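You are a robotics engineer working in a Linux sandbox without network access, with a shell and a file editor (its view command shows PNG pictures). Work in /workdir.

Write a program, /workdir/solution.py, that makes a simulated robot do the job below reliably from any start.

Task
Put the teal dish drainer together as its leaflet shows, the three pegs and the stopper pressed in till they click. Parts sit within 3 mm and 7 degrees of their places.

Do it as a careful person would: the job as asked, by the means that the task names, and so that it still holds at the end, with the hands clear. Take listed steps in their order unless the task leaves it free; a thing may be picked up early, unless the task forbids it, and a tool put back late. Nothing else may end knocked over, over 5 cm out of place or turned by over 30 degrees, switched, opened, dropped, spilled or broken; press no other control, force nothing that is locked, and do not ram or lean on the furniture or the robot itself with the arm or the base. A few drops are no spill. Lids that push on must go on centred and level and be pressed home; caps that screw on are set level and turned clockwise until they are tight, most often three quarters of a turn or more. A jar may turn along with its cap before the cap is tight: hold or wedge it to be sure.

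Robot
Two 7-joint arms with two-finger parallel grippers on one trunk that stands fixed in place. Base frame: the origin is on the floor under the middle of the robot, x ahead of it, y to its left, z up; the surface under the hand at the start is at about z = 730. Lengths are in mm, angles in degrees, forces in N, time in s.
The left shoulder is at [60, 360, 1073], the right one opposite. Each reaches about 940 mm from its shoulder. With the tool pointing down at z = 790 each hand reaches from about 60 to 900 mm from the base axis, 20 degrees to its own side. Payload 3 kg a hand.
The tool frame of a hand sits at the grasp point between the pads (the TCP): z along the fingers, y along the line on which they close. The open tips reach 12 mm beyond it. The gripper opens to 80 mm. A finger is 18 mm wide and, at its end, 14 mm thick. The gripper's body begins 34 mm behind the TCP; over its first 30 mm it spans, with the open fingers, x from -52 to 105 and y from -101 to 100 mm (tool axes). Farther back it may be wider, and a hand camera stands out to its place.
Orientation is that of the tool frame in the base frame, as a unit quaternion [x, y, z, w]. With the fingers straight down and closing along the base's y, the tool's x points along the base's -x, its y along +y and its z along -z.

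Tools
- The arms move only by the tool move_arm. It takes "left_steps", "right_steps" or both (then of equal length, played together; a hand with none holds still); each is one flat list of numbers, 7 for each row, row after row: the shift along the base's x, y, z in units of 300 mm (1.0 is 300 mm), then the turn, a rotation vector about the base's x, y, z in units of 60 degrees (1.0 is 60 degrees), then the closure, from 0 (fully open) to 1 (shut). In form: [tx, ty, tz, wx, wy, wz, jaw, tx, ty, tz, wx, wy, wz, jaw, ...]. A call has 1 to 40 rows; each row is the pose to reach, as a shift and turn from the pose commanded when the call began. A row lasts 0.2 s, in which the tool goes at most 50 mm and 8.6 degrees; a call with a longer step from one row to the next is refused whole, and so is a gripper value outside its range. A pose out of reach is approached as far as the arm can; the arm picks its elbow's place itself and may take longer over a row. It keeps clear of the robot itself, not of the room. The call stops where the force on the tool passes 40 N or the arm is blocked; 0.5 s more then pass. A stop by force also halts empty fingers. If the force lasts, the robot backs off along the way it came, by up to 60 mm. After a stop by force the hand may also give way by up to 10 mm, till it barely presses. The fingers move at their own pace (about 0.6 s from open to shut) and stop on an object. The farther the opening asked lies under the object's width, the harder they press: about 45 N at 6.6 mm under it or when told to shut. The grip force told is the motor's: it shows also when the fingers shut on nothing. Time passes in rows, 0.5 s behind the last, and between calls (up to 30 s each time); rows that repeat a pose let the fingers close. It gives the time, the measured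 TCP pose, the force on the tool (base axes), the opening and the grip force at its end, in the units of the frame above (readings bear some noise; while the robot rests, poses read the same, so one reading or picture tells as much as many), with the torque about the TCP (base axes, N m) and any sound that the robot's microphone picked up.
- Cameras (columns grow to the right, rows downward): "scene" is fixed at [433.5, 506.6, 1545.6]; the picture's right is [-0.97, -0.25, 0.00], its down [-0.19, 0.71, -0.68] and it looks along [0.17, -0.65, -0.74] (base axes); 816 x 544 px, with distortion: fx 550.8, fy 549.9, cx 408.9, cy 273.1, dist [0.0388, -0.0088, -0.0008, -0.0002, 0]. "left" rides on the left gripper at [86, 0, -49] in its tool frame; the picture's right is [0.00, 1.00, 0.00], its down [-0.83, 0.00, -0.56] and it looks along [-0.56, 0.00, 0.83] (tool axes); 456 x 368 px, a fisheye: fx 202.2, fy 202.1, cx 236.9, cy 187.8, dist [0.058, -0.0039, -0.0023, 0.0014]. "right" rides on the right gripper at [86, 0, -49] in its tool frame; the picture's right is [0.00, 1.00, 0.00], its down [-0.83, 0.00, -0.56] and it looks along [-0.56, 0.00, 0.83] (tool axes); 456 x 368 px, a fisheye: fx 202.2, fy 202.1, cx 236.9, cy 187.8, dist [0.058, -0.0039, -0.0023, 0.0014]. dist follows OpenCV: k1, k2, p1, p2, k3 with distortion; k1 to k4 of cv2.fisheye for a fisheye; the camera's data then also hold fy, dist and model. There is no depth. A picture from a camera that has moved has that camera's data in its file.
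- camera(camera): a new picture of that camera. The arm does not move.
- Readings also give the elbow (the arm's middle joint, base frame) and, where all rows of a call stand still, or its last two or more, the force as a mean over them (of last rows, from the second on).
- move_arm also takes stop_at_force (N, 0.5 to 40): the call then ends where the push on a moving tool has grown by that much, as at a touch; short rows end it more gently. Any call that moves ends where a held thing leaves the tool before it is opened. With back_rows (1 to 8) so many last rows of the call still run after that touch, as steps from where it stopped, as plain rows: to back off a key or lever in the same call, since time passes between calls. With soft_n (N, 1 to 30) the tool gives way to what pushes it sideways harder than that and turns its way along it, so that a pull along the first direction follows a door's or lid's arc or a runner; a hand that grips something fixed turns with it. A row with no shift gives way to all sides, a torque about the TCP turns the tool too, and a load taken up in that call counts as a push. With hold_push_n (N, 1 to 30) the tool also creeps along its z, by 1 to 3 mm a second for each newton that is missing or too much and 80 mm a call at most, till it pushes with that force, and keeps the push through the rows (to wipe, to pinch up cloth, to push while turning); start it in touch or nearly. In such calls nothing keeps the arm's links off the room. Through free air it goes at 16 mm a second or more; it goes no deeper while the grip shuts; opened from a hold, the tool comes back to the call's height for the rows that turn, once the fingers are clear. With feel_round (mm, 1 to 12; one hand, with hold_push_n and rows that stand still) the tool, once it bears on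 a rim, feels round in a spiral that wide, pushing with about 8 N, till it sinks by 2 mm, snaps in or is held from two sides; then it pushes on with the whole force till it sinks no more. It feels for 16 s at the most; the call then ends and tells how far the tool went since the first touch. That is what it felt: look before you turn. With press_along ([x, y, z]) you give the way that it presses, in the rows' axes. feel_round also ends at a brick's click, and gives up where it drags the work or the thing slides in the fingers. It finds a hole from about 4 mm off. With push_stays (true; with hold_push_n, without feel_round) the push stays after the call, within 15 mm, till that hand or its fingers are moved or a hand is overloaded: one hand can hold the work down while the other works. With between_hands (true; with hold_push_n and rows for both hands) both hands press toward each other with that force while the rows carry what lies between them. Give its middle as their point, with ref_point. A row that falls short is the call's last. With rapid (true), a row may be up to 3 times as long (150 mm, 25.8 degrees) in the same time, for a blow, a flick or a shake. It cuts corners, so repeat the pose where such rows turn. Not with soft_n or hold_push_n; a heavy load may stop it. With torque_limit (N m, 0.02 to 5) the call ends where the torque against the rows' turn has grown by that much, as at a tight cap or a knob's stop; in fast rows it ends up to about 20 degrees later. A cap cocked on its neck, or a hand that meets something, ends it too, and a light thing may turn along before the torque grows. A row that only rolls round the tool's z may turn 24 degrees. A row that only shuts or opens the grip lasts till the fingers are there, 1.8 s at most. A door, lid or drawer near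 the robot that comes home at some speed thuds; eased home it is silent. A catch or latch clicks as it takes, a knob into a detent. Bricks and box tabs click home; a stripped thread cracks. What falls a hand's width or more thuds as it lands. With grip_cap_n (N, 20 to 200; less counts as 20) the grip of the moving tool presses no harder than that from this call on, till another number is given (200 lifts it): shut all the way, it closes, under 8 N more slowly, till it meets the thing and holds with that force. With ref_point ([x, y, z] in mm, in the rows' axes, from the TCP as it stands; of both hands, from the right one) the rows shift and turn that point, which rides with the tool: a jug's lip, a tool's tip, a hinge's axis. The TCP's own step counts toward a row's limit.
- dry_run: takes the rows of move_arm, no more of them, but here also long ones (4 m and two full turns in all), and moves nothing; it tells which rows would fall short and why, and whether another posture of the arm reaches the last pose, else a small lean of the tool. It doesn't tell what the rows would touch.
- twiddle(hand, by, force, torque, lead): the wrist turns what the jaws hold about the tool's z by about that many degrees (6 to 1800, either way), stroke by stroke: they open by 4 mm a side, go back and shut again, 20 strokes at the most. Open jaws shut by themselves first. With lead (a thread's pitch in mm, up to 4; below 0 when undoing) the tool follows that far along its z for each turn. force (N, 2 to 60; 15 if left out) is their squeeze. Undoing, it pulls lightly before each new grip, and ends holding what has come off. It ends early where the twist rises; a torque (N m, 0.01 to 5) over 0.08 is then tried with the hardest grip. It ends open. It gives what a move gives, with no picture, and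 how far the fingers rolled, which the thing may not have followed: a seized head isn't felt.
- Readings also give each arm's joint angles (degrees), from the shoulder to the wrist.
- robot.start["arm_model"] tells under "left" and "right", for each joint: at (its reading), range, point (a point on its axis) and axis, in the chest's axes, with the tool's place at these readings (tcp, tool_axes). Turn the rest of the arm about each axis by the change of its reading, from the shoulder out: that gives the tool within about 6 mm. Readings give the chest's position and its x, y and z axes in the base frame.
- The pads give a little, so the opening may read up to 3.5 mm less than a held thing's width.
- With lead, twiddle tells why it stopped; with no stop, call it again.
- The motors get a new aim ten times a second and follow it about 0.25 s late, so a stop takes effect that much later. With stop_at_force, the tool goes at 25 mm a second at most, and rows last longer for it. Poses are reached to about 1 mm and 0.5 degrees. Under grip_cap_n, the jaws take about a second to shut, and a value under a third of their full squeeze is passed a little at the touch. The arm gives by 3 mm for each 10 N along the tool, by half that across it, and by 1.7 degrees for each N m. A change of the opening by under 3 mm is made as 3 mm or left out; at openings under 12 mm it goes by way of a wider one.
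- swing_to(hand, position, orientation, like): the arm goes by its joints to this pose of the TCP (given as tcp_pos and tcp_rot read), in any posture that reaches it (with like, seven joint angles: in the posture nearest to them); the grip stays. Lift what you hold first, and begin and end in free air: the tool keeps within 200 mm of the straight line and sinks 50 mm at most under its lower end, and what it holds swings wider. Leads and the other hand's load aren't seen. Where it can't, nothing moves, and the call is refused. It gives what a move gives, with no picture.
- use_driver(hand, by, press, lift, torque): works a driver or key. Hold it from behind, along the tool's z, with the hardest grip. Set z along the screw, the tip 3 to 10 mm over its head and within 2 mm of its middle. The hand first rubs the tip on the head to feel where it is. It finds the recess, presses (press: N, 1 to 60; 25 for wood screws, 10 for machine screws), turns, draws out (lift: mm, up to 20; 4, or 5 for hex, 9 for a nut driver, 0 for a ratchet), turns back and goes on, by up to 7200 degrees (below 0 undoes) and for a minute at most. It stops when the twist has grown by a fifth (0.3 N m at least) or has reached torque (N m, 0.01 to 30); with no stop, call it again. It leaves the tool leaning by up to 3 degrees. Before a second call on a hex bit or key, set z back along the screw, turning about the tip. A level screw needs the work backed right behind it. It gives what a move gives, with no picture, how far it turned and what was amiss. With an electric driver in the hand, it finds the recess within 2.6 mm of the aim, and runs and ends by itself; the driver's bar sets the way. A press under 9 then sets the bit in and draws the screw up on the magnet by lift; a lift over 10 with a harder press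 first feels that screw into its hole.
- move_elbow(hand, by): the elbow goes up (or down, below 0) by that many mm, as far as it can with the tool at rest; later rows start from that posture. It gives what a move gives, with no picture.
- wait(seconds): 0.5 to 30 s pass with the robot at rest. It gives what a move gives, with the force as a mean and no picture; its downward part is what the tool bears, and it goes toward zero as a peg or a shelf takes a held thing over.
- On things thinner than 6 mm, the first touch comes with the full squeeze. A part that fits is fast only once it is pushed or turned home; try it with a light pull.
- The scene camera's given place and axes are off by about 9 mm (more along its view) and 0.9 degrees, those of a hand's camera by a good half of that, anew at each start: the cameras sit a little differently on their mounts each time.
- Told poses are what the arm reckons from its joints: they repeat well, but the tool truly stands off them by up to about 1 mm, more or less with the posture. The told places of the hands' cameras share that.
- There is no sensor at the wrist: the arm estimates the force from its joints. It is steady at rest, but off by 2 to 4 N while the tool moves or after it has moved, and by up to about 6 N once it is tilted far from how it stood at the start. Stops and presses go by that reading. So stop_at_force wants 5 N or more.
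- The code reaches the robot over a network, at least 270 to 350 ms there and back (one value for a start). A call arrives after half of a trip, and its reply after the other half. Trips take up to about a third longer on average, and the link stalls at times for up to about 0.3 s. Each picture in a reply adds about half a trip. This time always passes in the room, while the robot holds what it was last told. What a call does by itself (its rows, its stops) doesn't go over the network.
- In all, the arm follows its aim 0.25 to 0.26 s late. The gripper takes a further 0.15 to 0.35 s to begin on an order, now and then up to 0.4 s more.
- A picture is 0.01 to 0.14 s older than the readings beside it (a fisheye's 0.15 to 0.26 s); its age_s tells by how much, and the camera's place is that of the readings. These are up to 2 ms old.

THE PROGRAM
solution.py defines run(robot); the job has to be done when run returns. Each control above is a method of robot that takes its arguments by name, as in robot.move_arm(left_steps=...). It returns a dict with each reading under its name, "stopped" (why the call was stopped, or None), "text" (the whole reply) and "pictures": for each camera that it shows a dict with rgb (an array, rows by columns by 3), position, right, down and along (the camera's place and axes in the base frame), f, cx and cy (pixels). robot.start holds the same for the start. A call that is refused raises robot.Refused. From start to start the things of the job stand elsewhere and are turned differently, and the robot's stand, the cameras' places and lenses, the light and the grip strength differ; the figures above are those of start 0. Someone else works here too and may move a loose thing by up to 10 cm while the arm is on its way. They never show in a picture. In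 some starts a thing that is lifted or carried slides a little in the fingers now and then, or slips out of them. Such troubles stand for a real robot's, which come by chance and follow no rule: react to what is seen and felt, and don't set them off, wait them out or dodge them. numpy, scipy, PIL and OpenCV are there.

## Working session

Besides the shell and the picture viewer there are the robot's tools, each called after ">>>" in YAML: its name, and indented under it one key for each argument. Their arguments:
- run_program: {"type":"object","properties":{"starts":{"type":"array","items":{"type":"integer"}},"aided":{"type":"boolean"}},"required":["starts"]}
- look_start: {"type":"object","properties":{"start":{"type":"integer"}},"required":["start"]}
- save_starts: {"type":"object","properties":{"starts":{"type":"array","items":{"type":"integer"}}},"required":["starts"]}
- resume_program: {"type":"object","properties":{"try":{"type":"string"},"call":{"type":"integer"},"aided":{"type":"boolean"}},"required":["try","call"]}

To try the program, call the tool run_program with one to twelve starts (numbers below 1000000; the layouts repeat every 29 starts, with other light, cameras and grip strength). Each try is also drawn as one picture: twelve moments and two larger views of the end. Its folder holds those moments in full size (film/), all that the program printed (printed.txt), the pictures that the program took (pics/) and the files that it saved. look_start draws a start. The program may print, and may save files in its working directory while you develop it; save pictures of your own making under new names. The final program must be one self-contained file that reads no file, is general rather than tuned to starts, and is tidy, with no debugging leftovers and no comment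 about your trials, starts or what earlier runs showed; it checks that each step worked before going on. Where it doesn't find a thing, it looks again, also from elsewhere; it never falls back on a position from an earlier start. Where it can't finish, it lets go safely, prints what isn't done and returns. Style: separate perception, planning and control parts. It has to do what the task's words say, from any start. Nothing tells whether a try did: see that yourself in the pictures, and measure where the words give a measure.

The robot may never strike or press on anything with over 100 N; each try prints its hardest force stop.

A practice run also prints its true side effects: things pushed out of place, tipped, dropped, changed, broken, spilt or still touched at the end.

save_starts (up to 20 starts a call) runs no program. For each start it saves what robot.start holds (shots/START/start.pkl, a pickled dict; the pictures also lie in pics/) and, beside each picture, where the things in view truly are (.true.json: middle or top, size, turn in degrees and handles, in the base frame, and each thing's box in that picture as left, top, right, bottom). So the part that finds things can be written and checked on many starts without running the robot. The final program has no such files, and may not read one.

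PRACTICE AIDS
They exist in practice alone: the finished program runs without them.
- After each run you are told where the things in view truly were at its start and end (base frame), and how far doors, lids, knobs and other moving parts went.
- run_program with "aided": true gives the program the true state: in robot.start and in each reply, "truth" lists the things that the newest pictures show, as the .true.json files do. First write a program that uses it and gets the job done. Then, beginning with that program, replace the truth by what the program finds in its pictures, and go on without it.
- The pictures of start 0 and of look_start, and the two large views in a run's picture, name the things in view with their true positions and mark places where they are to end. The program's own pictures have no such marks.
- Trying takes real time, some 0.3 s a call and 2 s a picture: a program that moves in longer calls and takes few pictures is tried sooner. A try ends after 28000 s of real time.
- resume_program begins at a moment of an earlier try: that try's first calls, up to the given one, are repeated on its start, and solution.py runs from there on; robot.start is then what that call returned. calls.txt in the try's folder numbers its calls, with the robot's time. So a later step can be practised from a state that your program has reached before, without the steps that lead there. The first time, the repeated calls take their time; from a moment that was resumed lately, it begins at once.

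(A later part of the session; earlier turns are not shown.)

```bash
cd /workdir && cat src/a_head.py src/b_models.py
```

```text
"""Assembles the teal dish drainer in the order of its leaflet.

The file has five parts: geometry, the models of the kit and the hand, perception (pictures to poses),
planning (poses to grasps and routes), and control (moves, and the job itself).
Lengths are in mm and poses are 4 x 4 matrices in the robot's base frame, unless a name says otherwise.
"""
import copy
import heapq
import itertools
from dataclasses import dataclass
from functools import cache, cached_property

import cv2
import numpy as np
from scipy import fft, ndimage
from scipy.spatial import ConvexHull
from scipy.spatial.transform import Rotation


# ======================================================================================================
# Geometry
# ======================================================================================================

UP = np.array([0.0, 0.0, 1.0])


def unit(vectors):
    vectors = np.asarray(vectors, float)
    return vectors / (np.linalg.norm(vectors, axis=-1, keepdims=True) + 1e-12)


def frame(position=(0, 0, 0), axes=np.eye(3)):
    pose = np.eye(4)
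    pose[:3, :3], pose[:3, 3] = axes, position
    return pose


def shift(x=0.0, y=0.0, z=0.0):
    return frame((x, y, z))


def turn(axis, degrees):
    """A turn about 'x', 'y', 'z' or a given direction."""
    axis = np.eye(3)["xyz".index(axis)] if isinstance(axis, str) else unit(axis)
    return frame(axes=cv2.Rodrigues(axis * np.radians(degrees))[0])


def level(x, y, z, yaw=0.0):
    return shift(x, y, z) @ turn("z", yaw)


def nudge(delta):
    """The pose for a small change: a shift, then a rotation vector in radians."""
    return frame(delta[:3], cv2.Rodrigues(np.array(delta[3:], float))[0])


def inverse(pose):
    return frame(-pose[:3, :3].T @ pose[:3, 3], pose[:3, :3].T)


def carry(pose, points):
    return np.asarray(points, float) @ pose[:3, :3].T + pose[:3, 3]


def yaw_of(pose):
    return np.degrees(np.arctan2(pose[1, 0], pose[0, 0]))


def tilt_of(pose):
    return np.degrees(np.arccos(np.clip(pose[2, 2], -1, 1)))


def wrap(degrees, period=360):
    return (degrees + period / 2) % period - period / 2


def rotation_between(start, goal):
    """The rotation vector, in degrees about the base's axes, that turns one pose into the other."""
    return Rotation.from_matrix(goal[:3, :3] @ start[:3, :3].T).as_rotvec(degrees=True)


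def gap(a, b):
    return float(np.linalg.norm(a[:3, 3] - b[:3, 3]))


def grid(*axes):
    return np.stack(np.meshgrid(*axes, indexing="ij"), -1).reshape(-1, len(axes))


def box(xs, ys, zs):
    return grid(xs, ys, zs).astype(float)


def ring(radius, z, centre=(0, 0), count=32):
    angles = np.arange(count) * 2 * np.pi / count
    return np.column_stack([centre[0] + radius * np.cos(angles), centre[1] + radius * np.sin(angles),
                            np.full(count, float(z))])


def lathe(profile, centre=(0, 0), count=32):
    """Corners of a solid of revolution, from (radius, z) pairs."""
    return np.vstack([ring(radius, z, centre, count) for radius, z in profile])


def rounded_rectangle(half_x, half_y, radius, z):
    angles = np.radians(np.arange(0, 360, 90)[:, None] + np.linspace(0, 90, 5)).ravel()
    signs = np.repeat([[1, 1], [-1, 1], [-1, -1], [1, -1]], 5, axis=0)
    xy = signs * [half_x - radius, half_y - radius] + radius * np.column_stack([np.cos(angles), np.sin(angles)])
    return np.column_stack([xy, np.full(len(xy), float(z))])


def plate(half_outline, thickness):
    """Corners of an upright plate, from the (x, z) outline of its right half."""
    return np.array([(side * x, face * thickness / 2, z)
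                     for x, z in half_outline for side in (-1, 1) for face in (-1, 1)])


def along_line(corners, spacing):
    """Evenly spread points on a polyline, with the index of the stretch that each lies on."""
    ends = np.concatenate([[0], np.cumsum(np.linalg.norm(np.diff(corners, axis=0), axis=1))])
    count = max(1, round(ends[-1] / spacing))
    at = (np.arange(count) + 0.5) * ends[-1] / count
    points = np.column_stack([np.interp(at, ends, corners[:, k]) for k in range(3)])
    return points, np.searchsorted(ends, at) - 1


class Solid:
    """A convex solid."""

    def __init__(self, corners):
        self.hull = ConvexHull(corners)
        self.corners = self.hull.points[self.hull.vertices]
        self.planes = np.unique(self.hull.equations.round(5), axis=0)
        self.middle = (self.corners.min(0) + self.corners.max(0)) / 2
        self.radius = np.linalg.norm(self.corners - self.middle, axis=1).max()

    def at(self, pose):
        moved = copy.copy(self)
        moved.corners, moved.middle = carry(pose, self.corners), carry(pose, self.middle)
        moved.planes = self.planes @ inverse(pose)
        return moved

    def span(self, places):
        """The heights of its underside and its top over each (x, y); the first is the greater beside it."""
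        rise = self.planes[:, 2] + 1e-7
        heights = -(places @ self.planes[:, :2].T + self.planes[:, 3]) / rise
        return heights[:, rise < 0].max(1), heights[:, rise > 0].min(1)

    def edges(self):
        """Each edge as its two ends and the normals of the faces that meet there."""
        normals = self.hull.equations[:, :3]
        for face, (corners, neighbours) in enumerate(zip(self.hull.simplices, self.hull.neighbors)):
            for k, other in enumerate(neighbours):
                if other > face and normals[face] @ normals[other] < 0.99999:
                    start, end = self.hull.points[np.delete(corners, k)]
                    yield start, end, normals[face], normals[other]

    def skin(self, spacing):
        """Points all over the surface."""
        points = [self.corners]
        for a, b, c in self.hull.points[self.hull.simplices]:
            count = int(np.linalg.norm([b - a, c - a, c - b], axis=1).max() / spacing * 2) + 2
            share = grid(*[np.linspace(0, 1, count)] * 2)
            points.append(a + share[share.sum(1) < 1.001] @ np.array([b - a, c - a]))
        points = np.vstack(points)
        points = points[np.argsort(-np.abs(points - self.middle).sum(1))]
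        return points[np.unique(np.round(points / spacing), axis=0, return_index=True)[1]]

    def hides(self, eye, points, grow):
        """Which of the points lie in or behind the solid, grown by a margin, as seen from the eye."""
        rays = points - eye
        nearest = np.clip(rays @ (self.middle - eye) / (rays * rays).sum(1), 0, 1)
        close = np.linalg.norm(eye + nearest[:, None] * rays - self.middle, axis=1) < self.radius + 2 * abs(grow)
        outside = self.planes[:, :3] @ eye + self.planes[:, 3] - grow
        close &= outside.max() > 0
        if close.any():
            rate = rays[close] @ self.planes[:, :3].T + 1e-9
            share = -outside / rate
            close[close] = np.where(rate < 0, share, 0).max(1) < np.where(rate > 0, share, 1).min(1).clip(max=1)
        return close


class Shape:
    """A rigid thing as convex solids, with samples of the edges that a camera can pick out.

    A sample is a row of point, tangent, the normals of the two faces that meet there, and a flag
    for creases; an edge that is no crease shows only where it forms the outline.
    """

    def __init__(self, spacing=4.0):
        self.spacing = spacing
        self.solids = []
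        self.samples = np.zeros((0, 13))

    def solid(self, corners, edges=True):
        self.solids.append(Solid(corners))
        return self.contour(corners) if edges else self

    def contour(self, corners):
        """The edges of a convex solid, without its bulk."""
        owed = 0.0
        for start, end, first, second in Solid(corners).edges():
            crease = first @ second < 0.8
            length = np.linalg.norm(end - start)
            if crease and length < self.spacing:
                owed += length
                if owed < self.spacing:
                    continue
                owed -= self.spacing
            self._add(along_line(np.array([start, end]), self.spacing)[0], unit(end - start), first, second, crease)
        return self

    def mark(self, corners, wall=0, spacing=None, closed=True):
        """A level edge, counterclockwise. It shows from above (wall 0), or only where the wall that
        belongs to it is seen: one that faces outward (1) or inward (-1)."""
        corners = np.vstack([corners, corners[:1]]) if closed else np.array(corners, float)
        points, stretch = along_line(corners, spacing or self.spacing)
        tangents = unit(np.diff(corners, axis=0))[stretch]
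        facing = unit(wall * np.cross(tangents, UP) - 0.08 * UP) if wall else UP
        self._add(points, tangents, facing, facing, True)
        return self

    def rounded(self):
        """Lets none of its edges so far count as a crease."""
        self.samples[:, 12] = 0
        return self

    def join(self, other, pose):
        directions = (other.samples[:, 3:12].reshape(-1, 3) @ pose[:3, :3].T).reshape(-1, 9)
        moved = np.column_stack([carry(pose, other.samples[:, :3]), directions, other.samples[:, 12]])
        self.samples = np.vstack([self.samples, moved])
        self.solids += [solid.at(pose) for solid in other.solids]
        return self

    def _add(self, points, tangents, first, second, crease):
        columns = [np.broadcast_to(column, points.shape) for column in (points, tangents, first, second)]
        self.samples = np.vstack([self.samples, np.column_stack(columns + [np.full(len(points), crease)])])

    @cached_property
    def corners(self):
        return np.vstack([solid.corners for solid in self.solids])

    @cached_property
    def skin(self):
        return np.vstack([solid.skin(5.0) for solid in self.solids])

    def section(self, places, z):
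        """Which of the (x, y) lie inside it at this height."""
        spans = [solid.span(places) for solid in self.solids]
        return np.any([(low <= z) & (z <= high) for low, high in spans], axis=0)

    def hides(self, eye, points, grow):
        hidden = np.zeros(len(points), bool)
        for solid in self.solids:
            hidden |= solid.hides(eye, points, grow)
        return hidden

    def shown(self, eye):
        """The edge samples that can be seen from the eye."""
        sight = unit(eye - self.samples[:, :3])
        first, second = (sight * self.samples[:, 6:9]).sum(1), (sight * self.samples[:, 9:12]).sum(1)
        outline = (first > 0) != (second > 0)
        samples = self.samples[outline | ((self.samples[:, 12] > 0) & (np.minimum(first, second) > 0.06))]
        lifted = samples[:, :3] + 0.4 * unit(samples[:, 6:9] + samples[:, 9:12])
        return samples[~self.hides(eye, lifted, -0.1)]


# ======================================================================================================
# Models of the kit and the hand. A part's frame lies in the middle of its underside, z up.
# ======================================================================================================

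FLOOR = 7.5
RAIL_HEIGHT = 18.0
RAIL_HOLES = (-76, -56, -28, 0, 28, 56, 76)
RAIL_PLACES = ((-52, 72), (-52, -8))
SOCKETS = ((-112, -66), (-40, -66), (32, -66))
SOCKET_TOP = 20.7
DRAIN, DRAIN_TOP = (112, -74), 12.9
POT_PLACE, CUP_PLACE, FENCE_TOP = (100, -18), (100, 58), 14.4
PINS = tuple((x + end, y) for x, y in RAIL_PLACES for end in (RAIL_HOLES[0], RAIL_HOLES[-1]))


def base_outline():
    return Shape(8).mark(rounded_rectangle(147.7, 102.8, 13.3, 20.1), wall=-1)


def base_shape():
    shape = base_outline().solid(box((-148, 148), (-103, 103), (0, FLOOR - 0.5)), edges=False)
    for side in (-1, 1):
        shape.solid(box((side * 145, side * 147.5), (-96, 96), (0, 19.7)), edges=False)
        shape.solid(box((-141, 141), (side * 100, side * 102.5), (0, 19.7)), edges=False)
    for centre, bore, radius, top in [(at, 5.5, 10.7, SOCKET_TOP) for at in SOCKETS] + [(DRAIN, 8.6, 13.1, DRAIN_TOP)]:
        shape.solid(lathe([(radius - 0.6, FLOOR), (radius - 0.6, top - 0.5)], centre, 12), edges=False)
        shape.mark(ring(bore, top, centre), wall=-1 if centre == DRAIN else 0, spacing=2.2)
        shape.mark(ring(radius, top, centre), wall=1, spacing=3).mark(ring(radius, FLOOR, centre), wall=1, spacing=3)
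    for z in (FLOOR, FENCE_TOP):
        shape.mark(ring(24.1, z, POT_PLACE), wall=-1, spacing=5).mark(ring(26.5, z, POT_PLACE), wall=1, spacing=5)
    for half, wall in ((30.1, -1), (32.8, 1)):
        for side in (-1, 1):
            fence = side * np.array([(13, -half), (half, -half), (half, half), (13, half)]) + CUP_PLACE
            shape.mark(np.column_stack([fence, np.full(4, FLOOR)]), wall=wall, spacing=5, closed=False)
    for pin in PINS:
        shape.solid(lathe([(2.2, FLOOR), (2.2, 17)], pin, 8), edges=False)
        shape.mark(ring(2.7, FLOOR, pin), wall=1, spacing=1.7)
    return shape


def rail_shape():
    shape = Shape(6).solid(box((-86, 86), (-10, 10), (0, RAIL_HEIGHT)))
    for x in RAIL_HOLES:
        shape.mark(ring(3.4, RAIL_HEIGHT, (x, 0)), spacing=1.8)
    return shape


def divider_shape():
    arc = [(52 * np.cos(a), 35 + 48 * np.sin(a)) for a in np.linspace(0, np.pi / 2, 13)]
    shape = Shape(4).solid(plate([(52, 15)] + arc, 6))
    for x in (-40, 40):
        shape.solid(lathe([(2, 0), (3, 1.5), (3, 15)], (x, 0), 12))
    return shape


def peg_shape():
    dome = [(7 * np.cos(a), 85.3 + 9.7 * np.sin(a)) for a in np.radians([0, 25, 50, 75])]
    body, spigot = lathe([(6.2, 13), (7, 14)] + dome, count=24), lathe([(3.8, 0), (5, 1.5), (5, 13)], count=24)
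    return Shape(3).solid(body).solid(spigot).rounded()


def stopper_shape():
    head, plug = lathe([(11, 7), (12, 8.2), (12, 16.8), (11, 18)]), lathe([(6.7, 0), (8, 1.3), (8, 7)])
    return Shape(2).solid(head).solid(plug).rounded()


def pot_shape():
    return Shape(3).solid(lathe([(23, 0.6), (23, 60)], count=48)).mark(ring(20, 60), spacing=3)


def rib_shape():
    """The two pairs of ribs in the cup that guide the partition."""
    shape = Shape(4)
    for x, y in grid((-1, 1), (-1, 1)):
        shape.solid(box((x * 21.5, x * 26), (y * 2, y * 4.4), (3, 79)))
    return shape


def cup_shape():
    profile = [(27.6, 0), (28.9, 1.3)] + [(27.5 + 1.4 * np.cos(a), 83.6 + 1.4 * np.sin(a)) for a in np.radians([0, 30, 60, 90])]
    shape = Shape(4).contour(np.vstack([rounded_rectangle(half, half, half - 24.2, z) for half, z in profile])).rounded()
    for quarter in range(4):
        shape.solid(carry(turn("z", 90 * quarter), box((26.4, 28.3), (-26, 26), (1, 84))), edges=False)
    return shape.mark(rounded_rectangle(27.5, 27.5, 3.3, 85), wall=1)


def partition_shape():
    return Shape(3).solid(plate([(22, 0), (25, 5), (25, 88), (15, 100)], 3))


def block_shape(half_x, half_y, height):
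    return Shape(6).solid(box((-half_x, half_x), (-half_y, half_y), (0, height)))


def slotted_block_shape():
    shape = block_shape(33, 22, 6)
    for side in (-1, 1):
        shape.solid(box((-33, 33), (side * 2, side * 13.5), (6, 26)))
    return shape


def leaflet_shape():
    """The leaflet on its stand; its foot runs along x, and it leans back toward y."""
    return Shape(12).solid([(x, y, z) for x in (-210, 210) for y, z in ((0, 2.5), (140, 265), (188, 2.5))])


def leaflet_foot_shape():
    return Shape().solid(box((-210, 210), (0, 50), (0, 5)), edges=False).mark([(-210, 0, 2), (210, 0, 2)], closed=False)


def hand_solids(opening):
    """Corners, in the tool frame, of the two fingers' solids and of the rest of the hand."""
    fingers = []
    for side in (-1, 1):
        def across(near, far):
            return side * (opening / 2 + near), side * (opening / 2 + far)
        fingers.append(box((-9, 9), across(0, 14), (-7, 11.5)))
        fingers.append(np.vstack([box((-9, 9), across(7, 14), (-7,)), box((-10.5, 10.5), across(11, 25.5), (-21, -36))]))
    rest = [np.vstack([box((-19, 19), (-97, 97), (-34,)), box((-23, 23), (-101, 101), (-42,)),
                       box((-31, 31), (-101, 101), (-112,))]),
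            box((-53, -20), (-17, 17), (-83, -44)),
            np.array([(x, y, -z) for x, z in ((100, 48), (115, 69), (94, 84), (74, 61)) for y in (-17, 17)]),
            np.vstack([box((85,), (-6, 6), (-66, -79)), box((25,), (-6, 6), (-88, -101))]),
            lathe([(47, -104), (47, -260)], count=12),
            box((-40, 40), (-96, 96), (-162, -112))]
    return fingers, rest


@cache
def hand_shape(opening, own_view=False):
    """The hand; its own camera sees no more of it than the fingers and the palm."""
    fingers, rest = hand_solids(opening)
    shape = Shape()
    for corners in fingers + (rest[:1] if own_view else rest):
        shape.solid(corners, edges=False)
    return shape


@dataclass(frozen=True)
class Handling:
    """How a part is gripped across its y axis and set in."""
    width: float
    heights: tuple              # of the grasp point over its underside, the best first
    openings: tuple             # to take it with, the best first
    release: float              # opening to let it go with
    entry: float                # how far it sinks from the first touch to its seat
    offsets: tuple = (0,)       # of the grasp point along its x axis
    clicks: bool = False


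@dataclass(frozen=True, eq=False)
class Kind:
    """A kind of thing."""
    name: str
    shape: Shape
    period: float               # the turn after which it looks the same; 0 if it is round
    cues: tuple = ()            # the picture layers and heights by which it is found
    sure: float = 0.5           # the support from which it counts as found
    handling: Handling = None
    riders: tuple = ()          # the parts that come standing in it, with their places
    count: int = 1


STOPPER = Kind("stopper", stopper_shape(), 0, (("edges", 18), ("grey", 14)), 0.55,
               Handling(24, (21,), (44, 32), 28, 6.5, clicks=True))
RAIL = Kind("rail", rail_shape(), 180, (("edges", RAIL_HEIGHT),), 0.6,
            Handling(20, (15, 17.5), (38, 30, 25), 24, 11, (0, -20, 20, -40, 40, -60, 60)), count=2)
DIVIDER = Kind("divider", divider_shape(), 180, handling=Handling(6, (72.5,), (24, 16), 13, 15))
PEG = Kind("peg", peg_shape(), 0, handling=Handling(14, (72, 80, 88), (34, 24), 22, 14, clicks=True))
POT = Kind("brush pot", pot_shape(), 0, (("edges", 60),), 0.5, Handling(46, (44, 52, 60), (68, 56), 52, 7))
CUP = Kind("cutlery cup", cup_shape(), 90, (("edges", 85),), 0.5, Handling(58, (68, 76, 84), (80, 68), 64, 7))
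PARTITION = Kind("partition", partition_shape(), 180, handling=Handling(3, (80, 90), (24, 14), 13, 76))
DIVIDER_BLOCK = Kind("divider block", block_shape(58, 95, 22), 180, (("edges", 22), ("grey", 55)), 0.55,
                     riders=tuple((DIVIDER, shift(0, y, 7)) for y in range(-80, 81, 40)))
PEG_BLOCK = Kind("peg block", block_shape(62, 18, 20), 180, (("edges", 20), ("grey", 30), ("grey", 55)), 0.55,
                 riders=tuple((PEG, shift(x, 0, 6)) for x in (-45, 0, 45)))
SLOTTED_BLOCK = Kind("slotted block", slotted_block_shape(), 180, (("orange", 40), ("orange", 80)), 0.48,
                     riders=((PARTITION, shift(0, 0, 6)),))
BASE = Kind("base", base_shape(), 360, (("teal", 5),), 0.55)
LEAFLET = Kind("leaflet", leaflet_shape(), 360, (("edges", 2), ("grey", 2)), 0.45)
LOOSE_KINDS = (CUP, POT, DIVIDER_BLOCK, SLOTTED_BLOCK, RAIL, PEG_BLOCK, STOPPER)
BASE_OUTLINE, RIBS = base_outline(), rib_shape()

# The leaflet's steps in their order: the part, what it goes into, and its seats there.
STEPS = (
    (STOPPER, BASE, [shift(*DRAIN, 6.5)]),
    (RAIL, BASE, [shift(*at, FLOOR) for at in RAIL_PLACES]),
    (DIVIDER, BASE, [level(*np.mean(RAIL_PLACES, 0) + (x, 0), FLOOR + 3, 90) for x in RAIL_HOLES[1:-1]]),
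    (PEG, BASE, [shift(*at, SOCKET_TOP - 14) for at in SOCKETS]),
    (POT, BASE, [shift(*POT_PLACE, FLOOR)]),
    (CUP, BASE, [shift(*CUP_PLACE, FLOOR)]),
    (PARTITION, CUP, [shift(0, 0, 3)]),
)
```

```bash
cd /workdir && cat src/c_vision.py src/d_world.py
```

```text
# ======================================================================================================
# Perception: cameras, and fitting a shape's edges to pictures
# ======================================================================================================

LENS_CIRCLE = np.radians(60)
EDGE_NOISE = 0.7
WEAKEST_EDGE = 0.025


class Estimate:
    """A pose, with how far it may be off along and about its own axes (mm and degrees)."""

    def __init__(self, pose, shifts=(0, 0, 0), turns=(0, 0, 0)):
        self.pose = pose.copy()
        self.spread = np.concatenate([np.broadcast_to(shifts, 3), np.radians(np.broadcast_to(turns, 3))]) + 1e-7
        self.moved = np.zeros(6)

    def move(self, delta):
        self.pose = self.pose @ nudge(delta)
        self.moved += delta

    def fix(self):
        self.spread[:], self.moved[:] = 1e-7, 0


def hidden(eye, points, bodies, grow):
    """Which of the points lie in or behind one of the (shape, pose) bodies, as seen from the eye."""
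    result = np.zeros(len(points), bool)
    for shape, pose in bodies:
        back = inverse(pose)
        result |= shape.hides(carry(back, eye), carry(back, points), grow)
    return result


class View:
    """A picture from a hand's camera. Its true place is the told one, corrected by the camera's mount
    and by the slack of the arm's own reckoning."""

    def __init__(self, picture, mount, hands):
        self.picture, self.mount, self.hands = picture, mount, hands
        axes = np.column_stack([picture[name] for name in ("right", "down", "along")])
        self.told = frame(picture["position"], Rotation.from_matrix(axes).as_matrix())
        self.slack = Estimate(np.eye(4))
        self.rgb = cv2.GaussianBlur(picture["rgb"].astype(np.float32), (0, 0), 0.7)

    @property
    def pose(self):
        return self.told @ self.mount.pose @ self.slack.pose

    @property
    def eye(self):
        return self.pose[:3, 3]

    def pixels(self, local):
        """Where points, given in the camera's frame, appear."""
        data = self.picture
        off_axis = np.hypot(local[..., 0], local[..., 1]) + 1e-9
        angle = np.arctan2(off_axis, local[..., 2])
        scale = angle * np.polyval([*data["dist"][::-1], 1], angle ** 2) / off_axis
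        return local[..., :2] * scale[..., None] * [data["f"], data["fy"]] + [data["cx"], data["cy"]]

    def project(self, points):
        return self.pixels(carry(inverse(self.pose), points))

    def sees(self, points, blockers=(), hand_margin=1.5):
        """Which points are in the picture and hidden neither by a hand nor by a (shape, pose) blocker."""
        local = carry(inverse(self.pose), points)
        at = self.pixels(local)
        height, width = self.rgb.shape[:2]
        seen = (unit(local)[:, 2] > np.cos(LENS_CIRCLE)) & (at > 3).all(1) & (at < [width - 4, height - 4]).all(1)
        for bodies, grow in ((self.hands, hand_margin), (blockers, 0.7)):
            seen[seen] = ~hidden(self.eye, points[seen], bodies, grow)
        return seen

    @cached_property
    def teal(self):
        red, green, blue = np.moveaxis(self.rgb, -1, 0)
        return np.clip((np.minimum(green, blue * 1.2) - red) / (green + 15) * 4, 0, 1)

    @cached_property
    def warmth(self):
        """How much redder each pixel is than the wood of the table."""
        warmth = np.log((self.rgb[..., 0] + 6) / (self.rgb[..., 2] + 6))
        return warmth - np.median(np.append(warmth[(warmth > 0.35) & (warmth < 1)], np.float32(0.6)))

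    @cached_property
    def grey(self):
        return np.clip((-0.12 - self.warmth) / 0.14, 0, 1) * (1 - self.teal)

    @cached_property
    def orange(self):
        return np.clip((self.warmth - 0.15) / 0.25, 0, 1)

    @cached_property
    def foreign(self):
        return np.maximum(self.grey + self.teal, self.orange)

    @cached_property
    def slopes(self):
        """Products of the colour's slopes along rows and columns, relative to the brightness."""
        smooth = cv2.GaussianBlur(self.rgb, (0, 0), 0.8)
        scale = 8 * (cv2.GaussianBlur(smooth, (0, 0), 3).mean(2, keepdims=True) + 20)
        dx, dy = cv2.Sobel(smooth, -1, 1, 0) / scale, cv2.Sobel(smooth, -1, 0, 1) / scale
        return np.dstack([(dx * dx).sum(2), 2 * (dx * dy).sum(2), (dy * dy).sum(2)])


def look_up(image, at, method=cv2.INTER_LINEAR):
    """The image's values at an array of pixel places (rows by columns by 2)."""
    return cv2.remap(image, at.astype(np.float32), None, method, borderMode=cv2.BORDER_REPLICATE)


class Sighting:
    """One shape in one view. Its pose is `place`, in the frame `carrier` if a hand holds it."""

    def __init__(self, view, shape, place, blockers=(), carrier=np.eye(4), hand_margin=1.5):
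        self.view, self.shape, self.place = view, shape, place
        self.blockers, self.carrier, self.hand_margin = blockers, carrier, hand_margin
        self.select()

    @property
    def to_camera(self):
        return inverse(self.view.pose) @ self.carrier @ self.place.pose

    def select(self):
        pose = self.carrier @ self.place.pose
        samples = self.shape.shown(carry(inverse(pose), self.view.eye))
        samples = samples[self.view.sees(carry(pose, samples[:, :3]), self.blockers, self.hand_margin)]
        self.points, self.tangents = samples[:, :3], samples[:, 3:6]

    def project(self):
        """The samples' pixels and edge normals, and how the pixels move with the camera and the shape."""
        relative = self.to_camera
        local = carry(relative, self.points)
        at = self.view.pixels(local)
        slope = (self.view.pixels(local[:, None] + 0.01 * np.eye(3)) - at[:, None]).transpose(0, 2, 1) / 0.01
        own_slope = slope @ relative[:3, :3]
        tangent = unit(np.einsum("nik,nk->ni", own_slope, self.tangents))
        by_camera = -np.concatenate([slope, np.cross(local[:, None], slope)], 2)
        by_shape = np.concatenate([own_slope, np.cross(self.points[:, None], own_slope)], 2)
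        return at, tangent[:, ::-1] * [1, -1], by_camera, by_shape

    def match(self, reach, layer="rgb"):
        """Finds, within `reach` pixels across each sample, the edge that the picture shows."""
        at, self.normals = self.project()[:2]
        steps = np.arange(-reach - 1, reach + 1.01, 0.5)
        line = at[:, None] + steps[:, None] * self.normals[:, None]
        aside = self.normals[:, None, ::-1] * [0.7, -0.7]
        image = getattr(self.view, layer)
        colour = sum(look_up(image, line + k * aside, cv2.INTER_CUBIC) for k in (-1, 0, 1)) / 3
        if layer == "rgb":
            rise = np.linalg.norm(colour[:, 2:] - colour[:, :-2], axis=2) / (colour.mean((1, 2)) + 20)[:, None]
        else:
            rise = np.abs(colour[:, 2:] - colour[:, :-2])
        before, here, after, steps = rise[:, :-2], rise[:, 1:-1], rise[:, 2:], steps[2:-2]
        merit = here * (here >= after) * (here > before) * np.exp(-(steps / reach) ** 2)
        best = np.arange(len(at)), merit.argmax(1)
        bend = np.minimum(before[best] - 2 * here[best] + after[best], -1e-9)
        self.offsets = steps[best[1]] + 0.25 * np.clip((before[best] - after[best]) / bend, -1, 1)
        self.found = at + self.offsets[:, None] * self.normals
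        strength = here[best] * (merit[best] > 0)
        self.weights = np.clip(strength / WEAKEST_EDGE - 1, 0, 3) / 3


def fit(sightings, reaches=(3, 2, 1.5), layer="rgb"):
    """Moves the shapes, mounts and slacks, each within its spread, till the edges lie on the pictures'."""
    unknowns = list({id(e): e for s in sightings for e in (s.place, s.view.mount, s.view.slack)}.values())
    span = {id(e): slice(6 * k, 6 * k + 6) for k, e in enumerate(unknowns)}
    spread = np.concatenate([e.spread for e in unknowns])
    for reach in reaches:
        for sighting in sightings:
            sighting.select()
        active = [s for s in sightings if len(s.points)]
        for sighting in active:
            sighting.match(reach, layer)
        for tolerance in (0.5 * reach, 0.3 * reach, 0.3 * reach):
            normal = np.eye(len(spread))
            pull = -np.concatenate([e.moved for e in unknowns]) / spread
            for s in active:
                at, _, by_camera, by_shape = s.project()
                miss = ((s.found - at) * s.normals).sum(1)
                weight = s.weights / (1 + (miss / tolerance) ** 2) / max(EDGE_NOISE, tolerance) ** 2
                columns = np.r_[span[id(s.place)], span[id(s.view.mount)], span[id(s.view.slack)]]
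                rows = np.einsum("ni,nik->nk", s.normals, np.concatenate([by_shape, by_camera, by_camera], 2))
                rows = rows * spread[columns]
                normal[np.ix_(columns, columns)] += rows.T @ (rows * weight[:, None])
                pull[columns] += rows.T @ (weight * miss)
            delta = np.linalg.solve(normal, pull) * spread
            for estimate in unknowns:
                estimate.move(delta[span[id(estimate)]])
    return support(sightings)


def support(sightings):
    """The share of the shapes' edges that the pictures bear out."""
    shares = []
    for sighting in sightings:
        if len(sighting.points):
            sighting.match(2.5)
            shares.append(np.sqrt(sighting.weights) * np.exp(-(sighting.offsets / 1.0) ** 2))
    shares = np.concatenate(shares + [np.zeros(8)])
    return float(shares.mean())


def search(sightings, deltas):
    """Moves the sightings' common shape by the one of the small changes that brings most edges to bear."""
    turns = Rotation.from_rotvec(deltas[:, 3:]).as_matrix()
    every = slice(None, None, max(1, sum(len(s.points) for s in sightings) // 400))
    merit = np.zeros(len(deltas))
    for sighting in (s for s in sightings if len(s.points)):
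        normals = sighting.project()[1][every]
        across = np.column_stack([normals[:, 0] ** 2, normals.prod(1), normals[:, 1] ** 2])
        for batch in np.array_split(np.arange(len(deltas)), len(deltas) // 400 + 1):
            points = sighting.points[every] @ turns[batch].transpose(0, 2, 1) + deltas[batch, None, :3]
            slopes = look_up(sighting.view.slopes, sighting.view.pixels(carry(sighting.to_camera, points)))
            strength = np.sqrt(np.maximum(2 * (slopes * across).sum(2) - slopes[..., 0] - slopes[..., 2], 0))
            merit[batch] += (strength / (strength + 0.06)).sum(1)
    sightings[0].place.move(deltas[merit.argmax()])


def changes(**ranges):
    """All combinations of small changes; each of x, y, z, rx, ry, rz is given as (limit, steps to either side)."""
    axes = []
    for name in ("x", "y", "z", "rx", "ry", "rz"):
        limit, steps = ranges.get(name, (0, 0))
        values = np.unique(np.linspace(-limit, limit, 2 * steps + 1))
        axes.append(np.radians(values) if name[0] == "r" else values)
    return grid(*axes)


# ======================================================================================================
# Perception: finding things on the table, and keeping track of them
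# ======================================================================================================

TABLE = 730.0
CELL = 2.0
AREA_X, AREA_Y = np.arange(330, 1050, CELL), np.arange(-640, 512, CELL)
SURE = 0.42
NOWHERE = shift(-1000)


@dataclass(eq=False)
class Thing:
    """A thing in the room. One that stands in another, its host, has its place in the host's frame."""
    kind: Kind
    place: np.ndarray
    host: "Thing" = None
    seat: np.ndarray = None     # where it belongs in its host, once it is built in

    @property
    def pose(self):
        return self.host.pose @ self.place if self.host else self.place

    @property
    def root(self):
        """The thing on the table that it stands in, or itself."""
        return self.host.root if self.host else self

    @property
    def body(self):
        return self.kind.shape, self.pose


class Chart:
    """Several views laid over each other on level planes. What truly lies in a plane coincides there."""

    def __init__(self, views, blockers=()):
        self.views, self.blockers, self.layers = views, blockers, {}

    def layer(self, name, height):
        if (name, height) not in self.layers:
            points = grid(AREA_X, AREA_Y, [TABLE + height]).reshape(len(AREA_X), len(AREA_Y), 3)
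            sparse = points[2::4, 2::4].reshape(-1, 3)
            total, weights = 0, 0.15
            for view in self.views:
                rays = view.eye - sparse
                weight = view.sees(sparse, self.blockers, 6) * unit(rays)[:, 2] * 300 ** 2 / (rays * rays).sum(1)
                weight = np.kron(np.minimum(weight, 1).reshape(len(AREA_X) // 4, -1), np.ones((4, 4)))
                at = view.project(points)
                total = total + weight * (self.edges(view, at) if name == "edges" else look_up(getattr(view, name), at))
                weights = weights + weight
            self.layers[name, height] = (total / weights).astype(np.complex64 if name == "edges" else np.float32)
        return self.layers[name, height]

    @staticmethod
    def edges(view, at):
        """Edge strength and direction, as complex numbers with twice the direction's angle."""
        image = cv2.GaussianBlur(look_up(view.rgb, at), (0, 0), 0.6)
        scale = 8 * (cv2.GaussianBlur(image, (0, 0), 2).mean(2, keepdims=True) + 20)
        squared = (((cv2.Sobel(image, -1, 0, 1) + 1j * cv2.Sobel(image, -1, 1, 0)) / scale) ** 2).sum(2)
        return squared / (np.abs(squared) + 0.05 ** 2)

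    def guesses(self, shape, cues, yaws, count):
        """The level poses at which the shape's outlines and sections match the layers best."""
        stencils = [stencil(shape, *cue) for cue in cues]
        spectra = [fft.fft2(self.layer(*cue).astype(np.complex64)) for cue in cues]
        best, best_yaw = np.full(spectra[0].shape, -9.0), np.zeros(spectra[0].shape)
        step = np.degrees(2 * CELL / max(np.abs(places).max() for places, _ in stencils))
        for yaw in np.arange(yaws[0], yaws[1] + 0.1, step):
            spin, product = np.exp(1j * np.radians(yaw)), 0
            for (name, _), (places, weights), spectrum in zip(cues, stencils, spectra):
                kernel, cells = np.zeros_like(spectrum), np.round(places * spin / CELL)
                np.add.at(kernel, (cells.real.astype(int), cells.imag.astype(int)),
                          weights * (spin ** 2 if name == "edges" else 1))
                product = product + spectrum * fft.fft2(kernel).conj()
            merit = fft.ifft2(product).real
            best_yaw[merit > best] = yaw
            best = np.maximum(best, merit)
        peaks = np.argwhere(best == ndimage.maximum_filter(best, 11))
        peaks = peaks[np.argsort(-best[tuple(peaks.T)])][:count]
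        return [level(AREA_X[i], AREA_Y[j], TABLE, best_yaw[i, j]) for i, j in peaks]


def stencil(shape, layer, height):
    """Places (as complex numbers) and weights that pick the shape out of a chart's layer."""
    if layer == "edges":
        rows = shape.samples[(np.abs(shape.samples[:, 2] - height) < 0.1) & (np.abs(shape.samples[:, 5]) < 0.01)]
        return rows[:, :2] @ [1, 1j], -(rows[:, 3:5] @ [1, 1j]) ** 2 / len(rows)
    xs, ys = (np.arange(-limit, limit + 1) for limit in np.abs(shape.corners[:, :2]).max(0).round() + 14)
    places = grid(xs, ys)
    distance = ndimage.distance_transform_edt(~shape.section(places, height).reshape(len(xs), -1)).ravel()
    inside, around = distance == 0, (distance > 4) & (distance < 12)
    return (places @ [1, 1j])[inside | around], (inside / inside.sum() - around / around.sum())[inside | around]


def settle(views, shape, pose, blockers=(), within=6, round_thing=False):
    """Fits a level shape that lies within some mm of the given pose. Gives its pose and its support."""
    degrees = 0 if round_thing else min(20, np.degrees(within / np.abs(shape.corners[:, :2]).max()))
    place = Estimate(pose, (30, 30, 0.3), (0, 0, 3 * degrees))
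    sightings = [Sighting(view, shape, place, blockers) for view in views]
    steps = min(8, round(within / 1.5))
    search(sightings, changes(x=(within, steps), y=(within, steps), rz=(degrees, steps)))
    borne = fit(sightings, (3, 2, 1.5))
    return place.pose, borne


def ribs_across(views, pose, carrier=np.eye(4)):
    """The cup's pose, turned by a quarter if need be so that its ribs stand on its x axis."""
    def borne(candidate):
        walls = [(CUP.shape, carrier @ candidate)]
        return support([Sighting(view, RIBS, Estimate(candidate), walls, carrier) for view in views])
    return max((pose, pose @ turn("z", 90)), key=borne)


def calibrate(views, guess):
    """Fits the base and the cameras' mounts together. Gives the base's pose and its support in each view."""
    place = Estimate(guess, (30, 30, 2), (0.05, 0.05, 10))
    fit([Sighting(view, BASE_OUTLINE, place, hand_margin=8) for view in views], (20, 12, 8, 4), "teal")
    either_way = [Estimate(place.pose @ turn("z", yaw), (5, 5, 2), (0.05, 0.05, 3)) for yaw in (0, 180)]
    place = max(either_way, key=lambda way: support([Sighting(view, BASE.shape, way) for view in views]))
    for view in views:
        view.slack = Estimate(np.eye(4), 0.3, 0.05)
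    sightings = [Sighting(view, BASE.shape, place) for view in views]
    fit(sightings, (4, 3, 2, 1.5, 1.5))
    for view in views:
        view.slack.fix()
        view.mount.fix()
    return place.pose, [support([sighting]) for sighting in sightings if len(sighting.points) > 150]


class World:
    """What the robot believes to stand on the table."""

    def __init__(self):
        self.things = []
        self.clutter = np.zeros((len(AREA_X), len(AREA_Y)))

    def all(self, kind):
        return [thing for thing in self.things if thing.kind is kind]

    @property
    def base(self):
        return self.all(BASE)[0]

    def riders(self, host):
        direct = [thing for thing in self.things if thing.host is host]
        return direct + [rider for thing in direct for rider in self.riders(thing)]

    def bodies(self, without=()):
        return [thing.body for thing in self.things if thing not in without]

    def whole(self, host):
        """The shape of a thing with all that stands in it."""
        shape = Shape().join(host.kind.shape, np.eye(4))
        for rider in self.riders(host):
            shape.join(rider.kind.shape, inverse(host.pose) @ rider.pose)
        return shape

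    def track(self, thing, views, within=6, blockers=()):
        """Corrects the pose of a free-standing thing from new views. Tells whether it is there."""
        others = self.bodies([thing] + self.riders(thing)) + list(blockers)
        pose, borne = settle(views, self.whole(thing), thing.pose, others, within, thing.kind.period == 0)
        DEBUG.append(("track " + thing.kind.name, round(borne, 2), inverse(thing.place) @ pose))
        if borne > SURE:
            thing.place = pose
        return borne > SURE

    def locate(self, thing, chart):
        """Searches the whole table for a free-standing thing. Tells whether it is there."""
        kind, riders, shape = thing.kind, self.riders(thing), self.whole(thing)
        others = self.bodies([thing] + riders)
        cues = [cue for cue in kind.cues if cue[0] == "edges" or cue[1] < shape.corners[:, 2].max()]
        guesses = chart.guesses(shape, cues, (0, 360 if len(riders) > 1 else kind.period), 5)
        if kind is BASE:
            guesses = [guesses[0], guesses[0] @ turn("z", 180)]
        if thing.place[2, 3]:
            guesses.append(thing.place)
        found = [settle(chart.views, shape, guess, others, 5, kind.period == 0) for guess in guesses]
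        pose, borne = max(found, key=lambda pair: pair[1] * all(gap(pair[0], at) > 18 for _, at in others))
        DEBUG.append((kind.name, [round(b, 2) for _, b in found], pose))
        if borne > kind.sure:
            thing.place = ribs_across(chart.views, pose) if kind is CUP else pose
        return borne > kind.sure

    def locate_leaflet(self, chart):
        """Finds the leaflet by the strip along its foot. If it isn't found, it counts as clutter."""
        guesses = chart.guesses(leaflet_foot_shape(), LEAFLET.cues, (-125, -55), 3)
        found = [settle(chart.views, LEAFLET.shape, guess, self.bodies(), 8) for guess in guesses]
        pose, borne = max(found, key=lambda pair: pair[1])
        DEBUG.append(("leaflet", [round(b, 2) for _, b in found], pose))
        if borne > LEAFLET.sure:
            self.things.append(Thing(LEAFLET, pose))

    def measure_clutter(self, views):
        """How high things may stand that are no part of the kit: up to where some view sees past them."""
        known = np.zeros(self.clutter.shape, np.uint8)
        for shape, pose in self.bodies():
            cells = (carry(pose, shape.corners)[:, 1::-1] - [AREA_Y[0], AREA_X[0]]) / CELL
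            cv2.fillConvexPoly(known, cv2.convexHull(cells.round().astype(np.int32)), 1)
        unknown = ndimage.distance_transform_edt(1 - known) * CELL > 14
        chart, standing = Chart(views, self.bodies()), unknown
        self.clutter[:] = 0
        for height, top in itertools.pairwise((3, 14, 28, 44, 62, 85, 115, 150, 270)):
            filled = ndimage.binary_opening(chart.layer("foreign", height) > 0.5)
            standing = ndimage.binary_dilation(standing, iterations=2) & filled & unknown
            self.clutter[standing] = top

    def stock(self):
        """Enters the loose things that the kit comes with, so far without places."""
        for kind in LOOSE_KINDS:
            for _ in range(kind.count):
                thing = Thing(kind, NOWHERE)
                self.things += [thing] + [Thing(part, place, thing) for part, place in kind.riders]

    def refit(self, part, views, blockers=()):
        """Measures how a part stands in its host. Gives its place there and its support."""
        shifts, turns = (2, 2, 3), (2, 2, 2 if part.kind.period else 0)
        place = Estimate(part.place, shifts, turns)
        others = self.bodies([part]) + list(blockers)
        borne = fit([Sighting(view, part.kind.shape, place, others, part.host.pose) for view in views])
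        return place.pose, borne

    def register(self, host, views, blockers):
        """Fits a host closely to the first view, and the other views to the host."""
        root, others = host.root, self.bodies([host.root] + self.riders(host.root)) + list(blockers)
        place = Estimate(root.pose, (2, 2, 0.6), (0.12, 0.12, 1))
        for view in views[1:]:
            view.slack = Estimate(np.eye(4), 1.0, 0.15)
        riders = [rider.body for rider in self.riders(root)]
        fit([Sighting(view, root.kind.shape, place, others + riders) for view in views], (2, 1.5))
        for view in views[1:]:
            view.slack.fix()
        root.place = place.pose
        if host is not root:
            place = Estimate(host.place, (1, 1, 0.3), (0.2, 0.2, 1.5))
            shape = Shape().join(host.kind.shape, np.eye(4)).join(RIBS, np.eye(4))
            others = self.bodies([host]) + list(blockers)
            fit([Sighting(view, shape, place, others, root.pose) for view in views], (2, 1.5))
            host.place = place.pose

    def gripped_pose(self, part, tool, view):
        """Measures where the fingers have closed on a part that still stands in its place. Gives the tool's
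        pose in the part's frame."""
        grip = inverse(part.pose) @ tool
        grip = grip @ shift(y=-(grip[:3, 3] @ grip[:3, 1]))
        place = Estimate(np.eye(4), (1.2, 0.3, 0.3), 0.3)
        shape = Shape().join(part.kind.shape, inverse(grip))
        borne = fit([Sighting(view, shape, place, self.bodies([part]), tool, 0.7)])
        DEBUG.append(("held", f"gripped {borne:.2f} {place.moved[:3].round(1)}", grip @ inverse(place.pose)))
        return grip @ inverse(place.pose)

    def held_pose(self, part, grip, tool, views):
        """Measures how a part sits between the fingers, where it may have slid along their faces and turned.
        Gives the tool's pose in the part's frame, and the support."""
        shape = Shape().join(part.kind.shape, inverse(grip))
        others, found = self.bodies([part]), []
        for handicap, slid in ((0, False), (0.08, True)):
            place = Estimate(np.eye(4), (10, 0.4, 12), (0.5, 8, 0.5)) if slid else Estimate(np.eye(4), (0.7, 0.4, 1), 0.5)
            sightings = [Sighting(view, shape, place, others, tool, 0.7) for view in views]
            if slid:
                search(sightings, changes(x=(10, 6), z=(21, 12), ry=(12, 7)))
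            found.append((fit(sightings, (4, 3, 2, 1.5)) - handicap, grip @ inverse(place.pose)))
            DEBUG.append(("dheld", round(found[-1][0] + handicap, 2), place.pose))
        borne, grip = max(found, key=lambda pair: pair[0])
        return grip, borne


DEBUG = []
```

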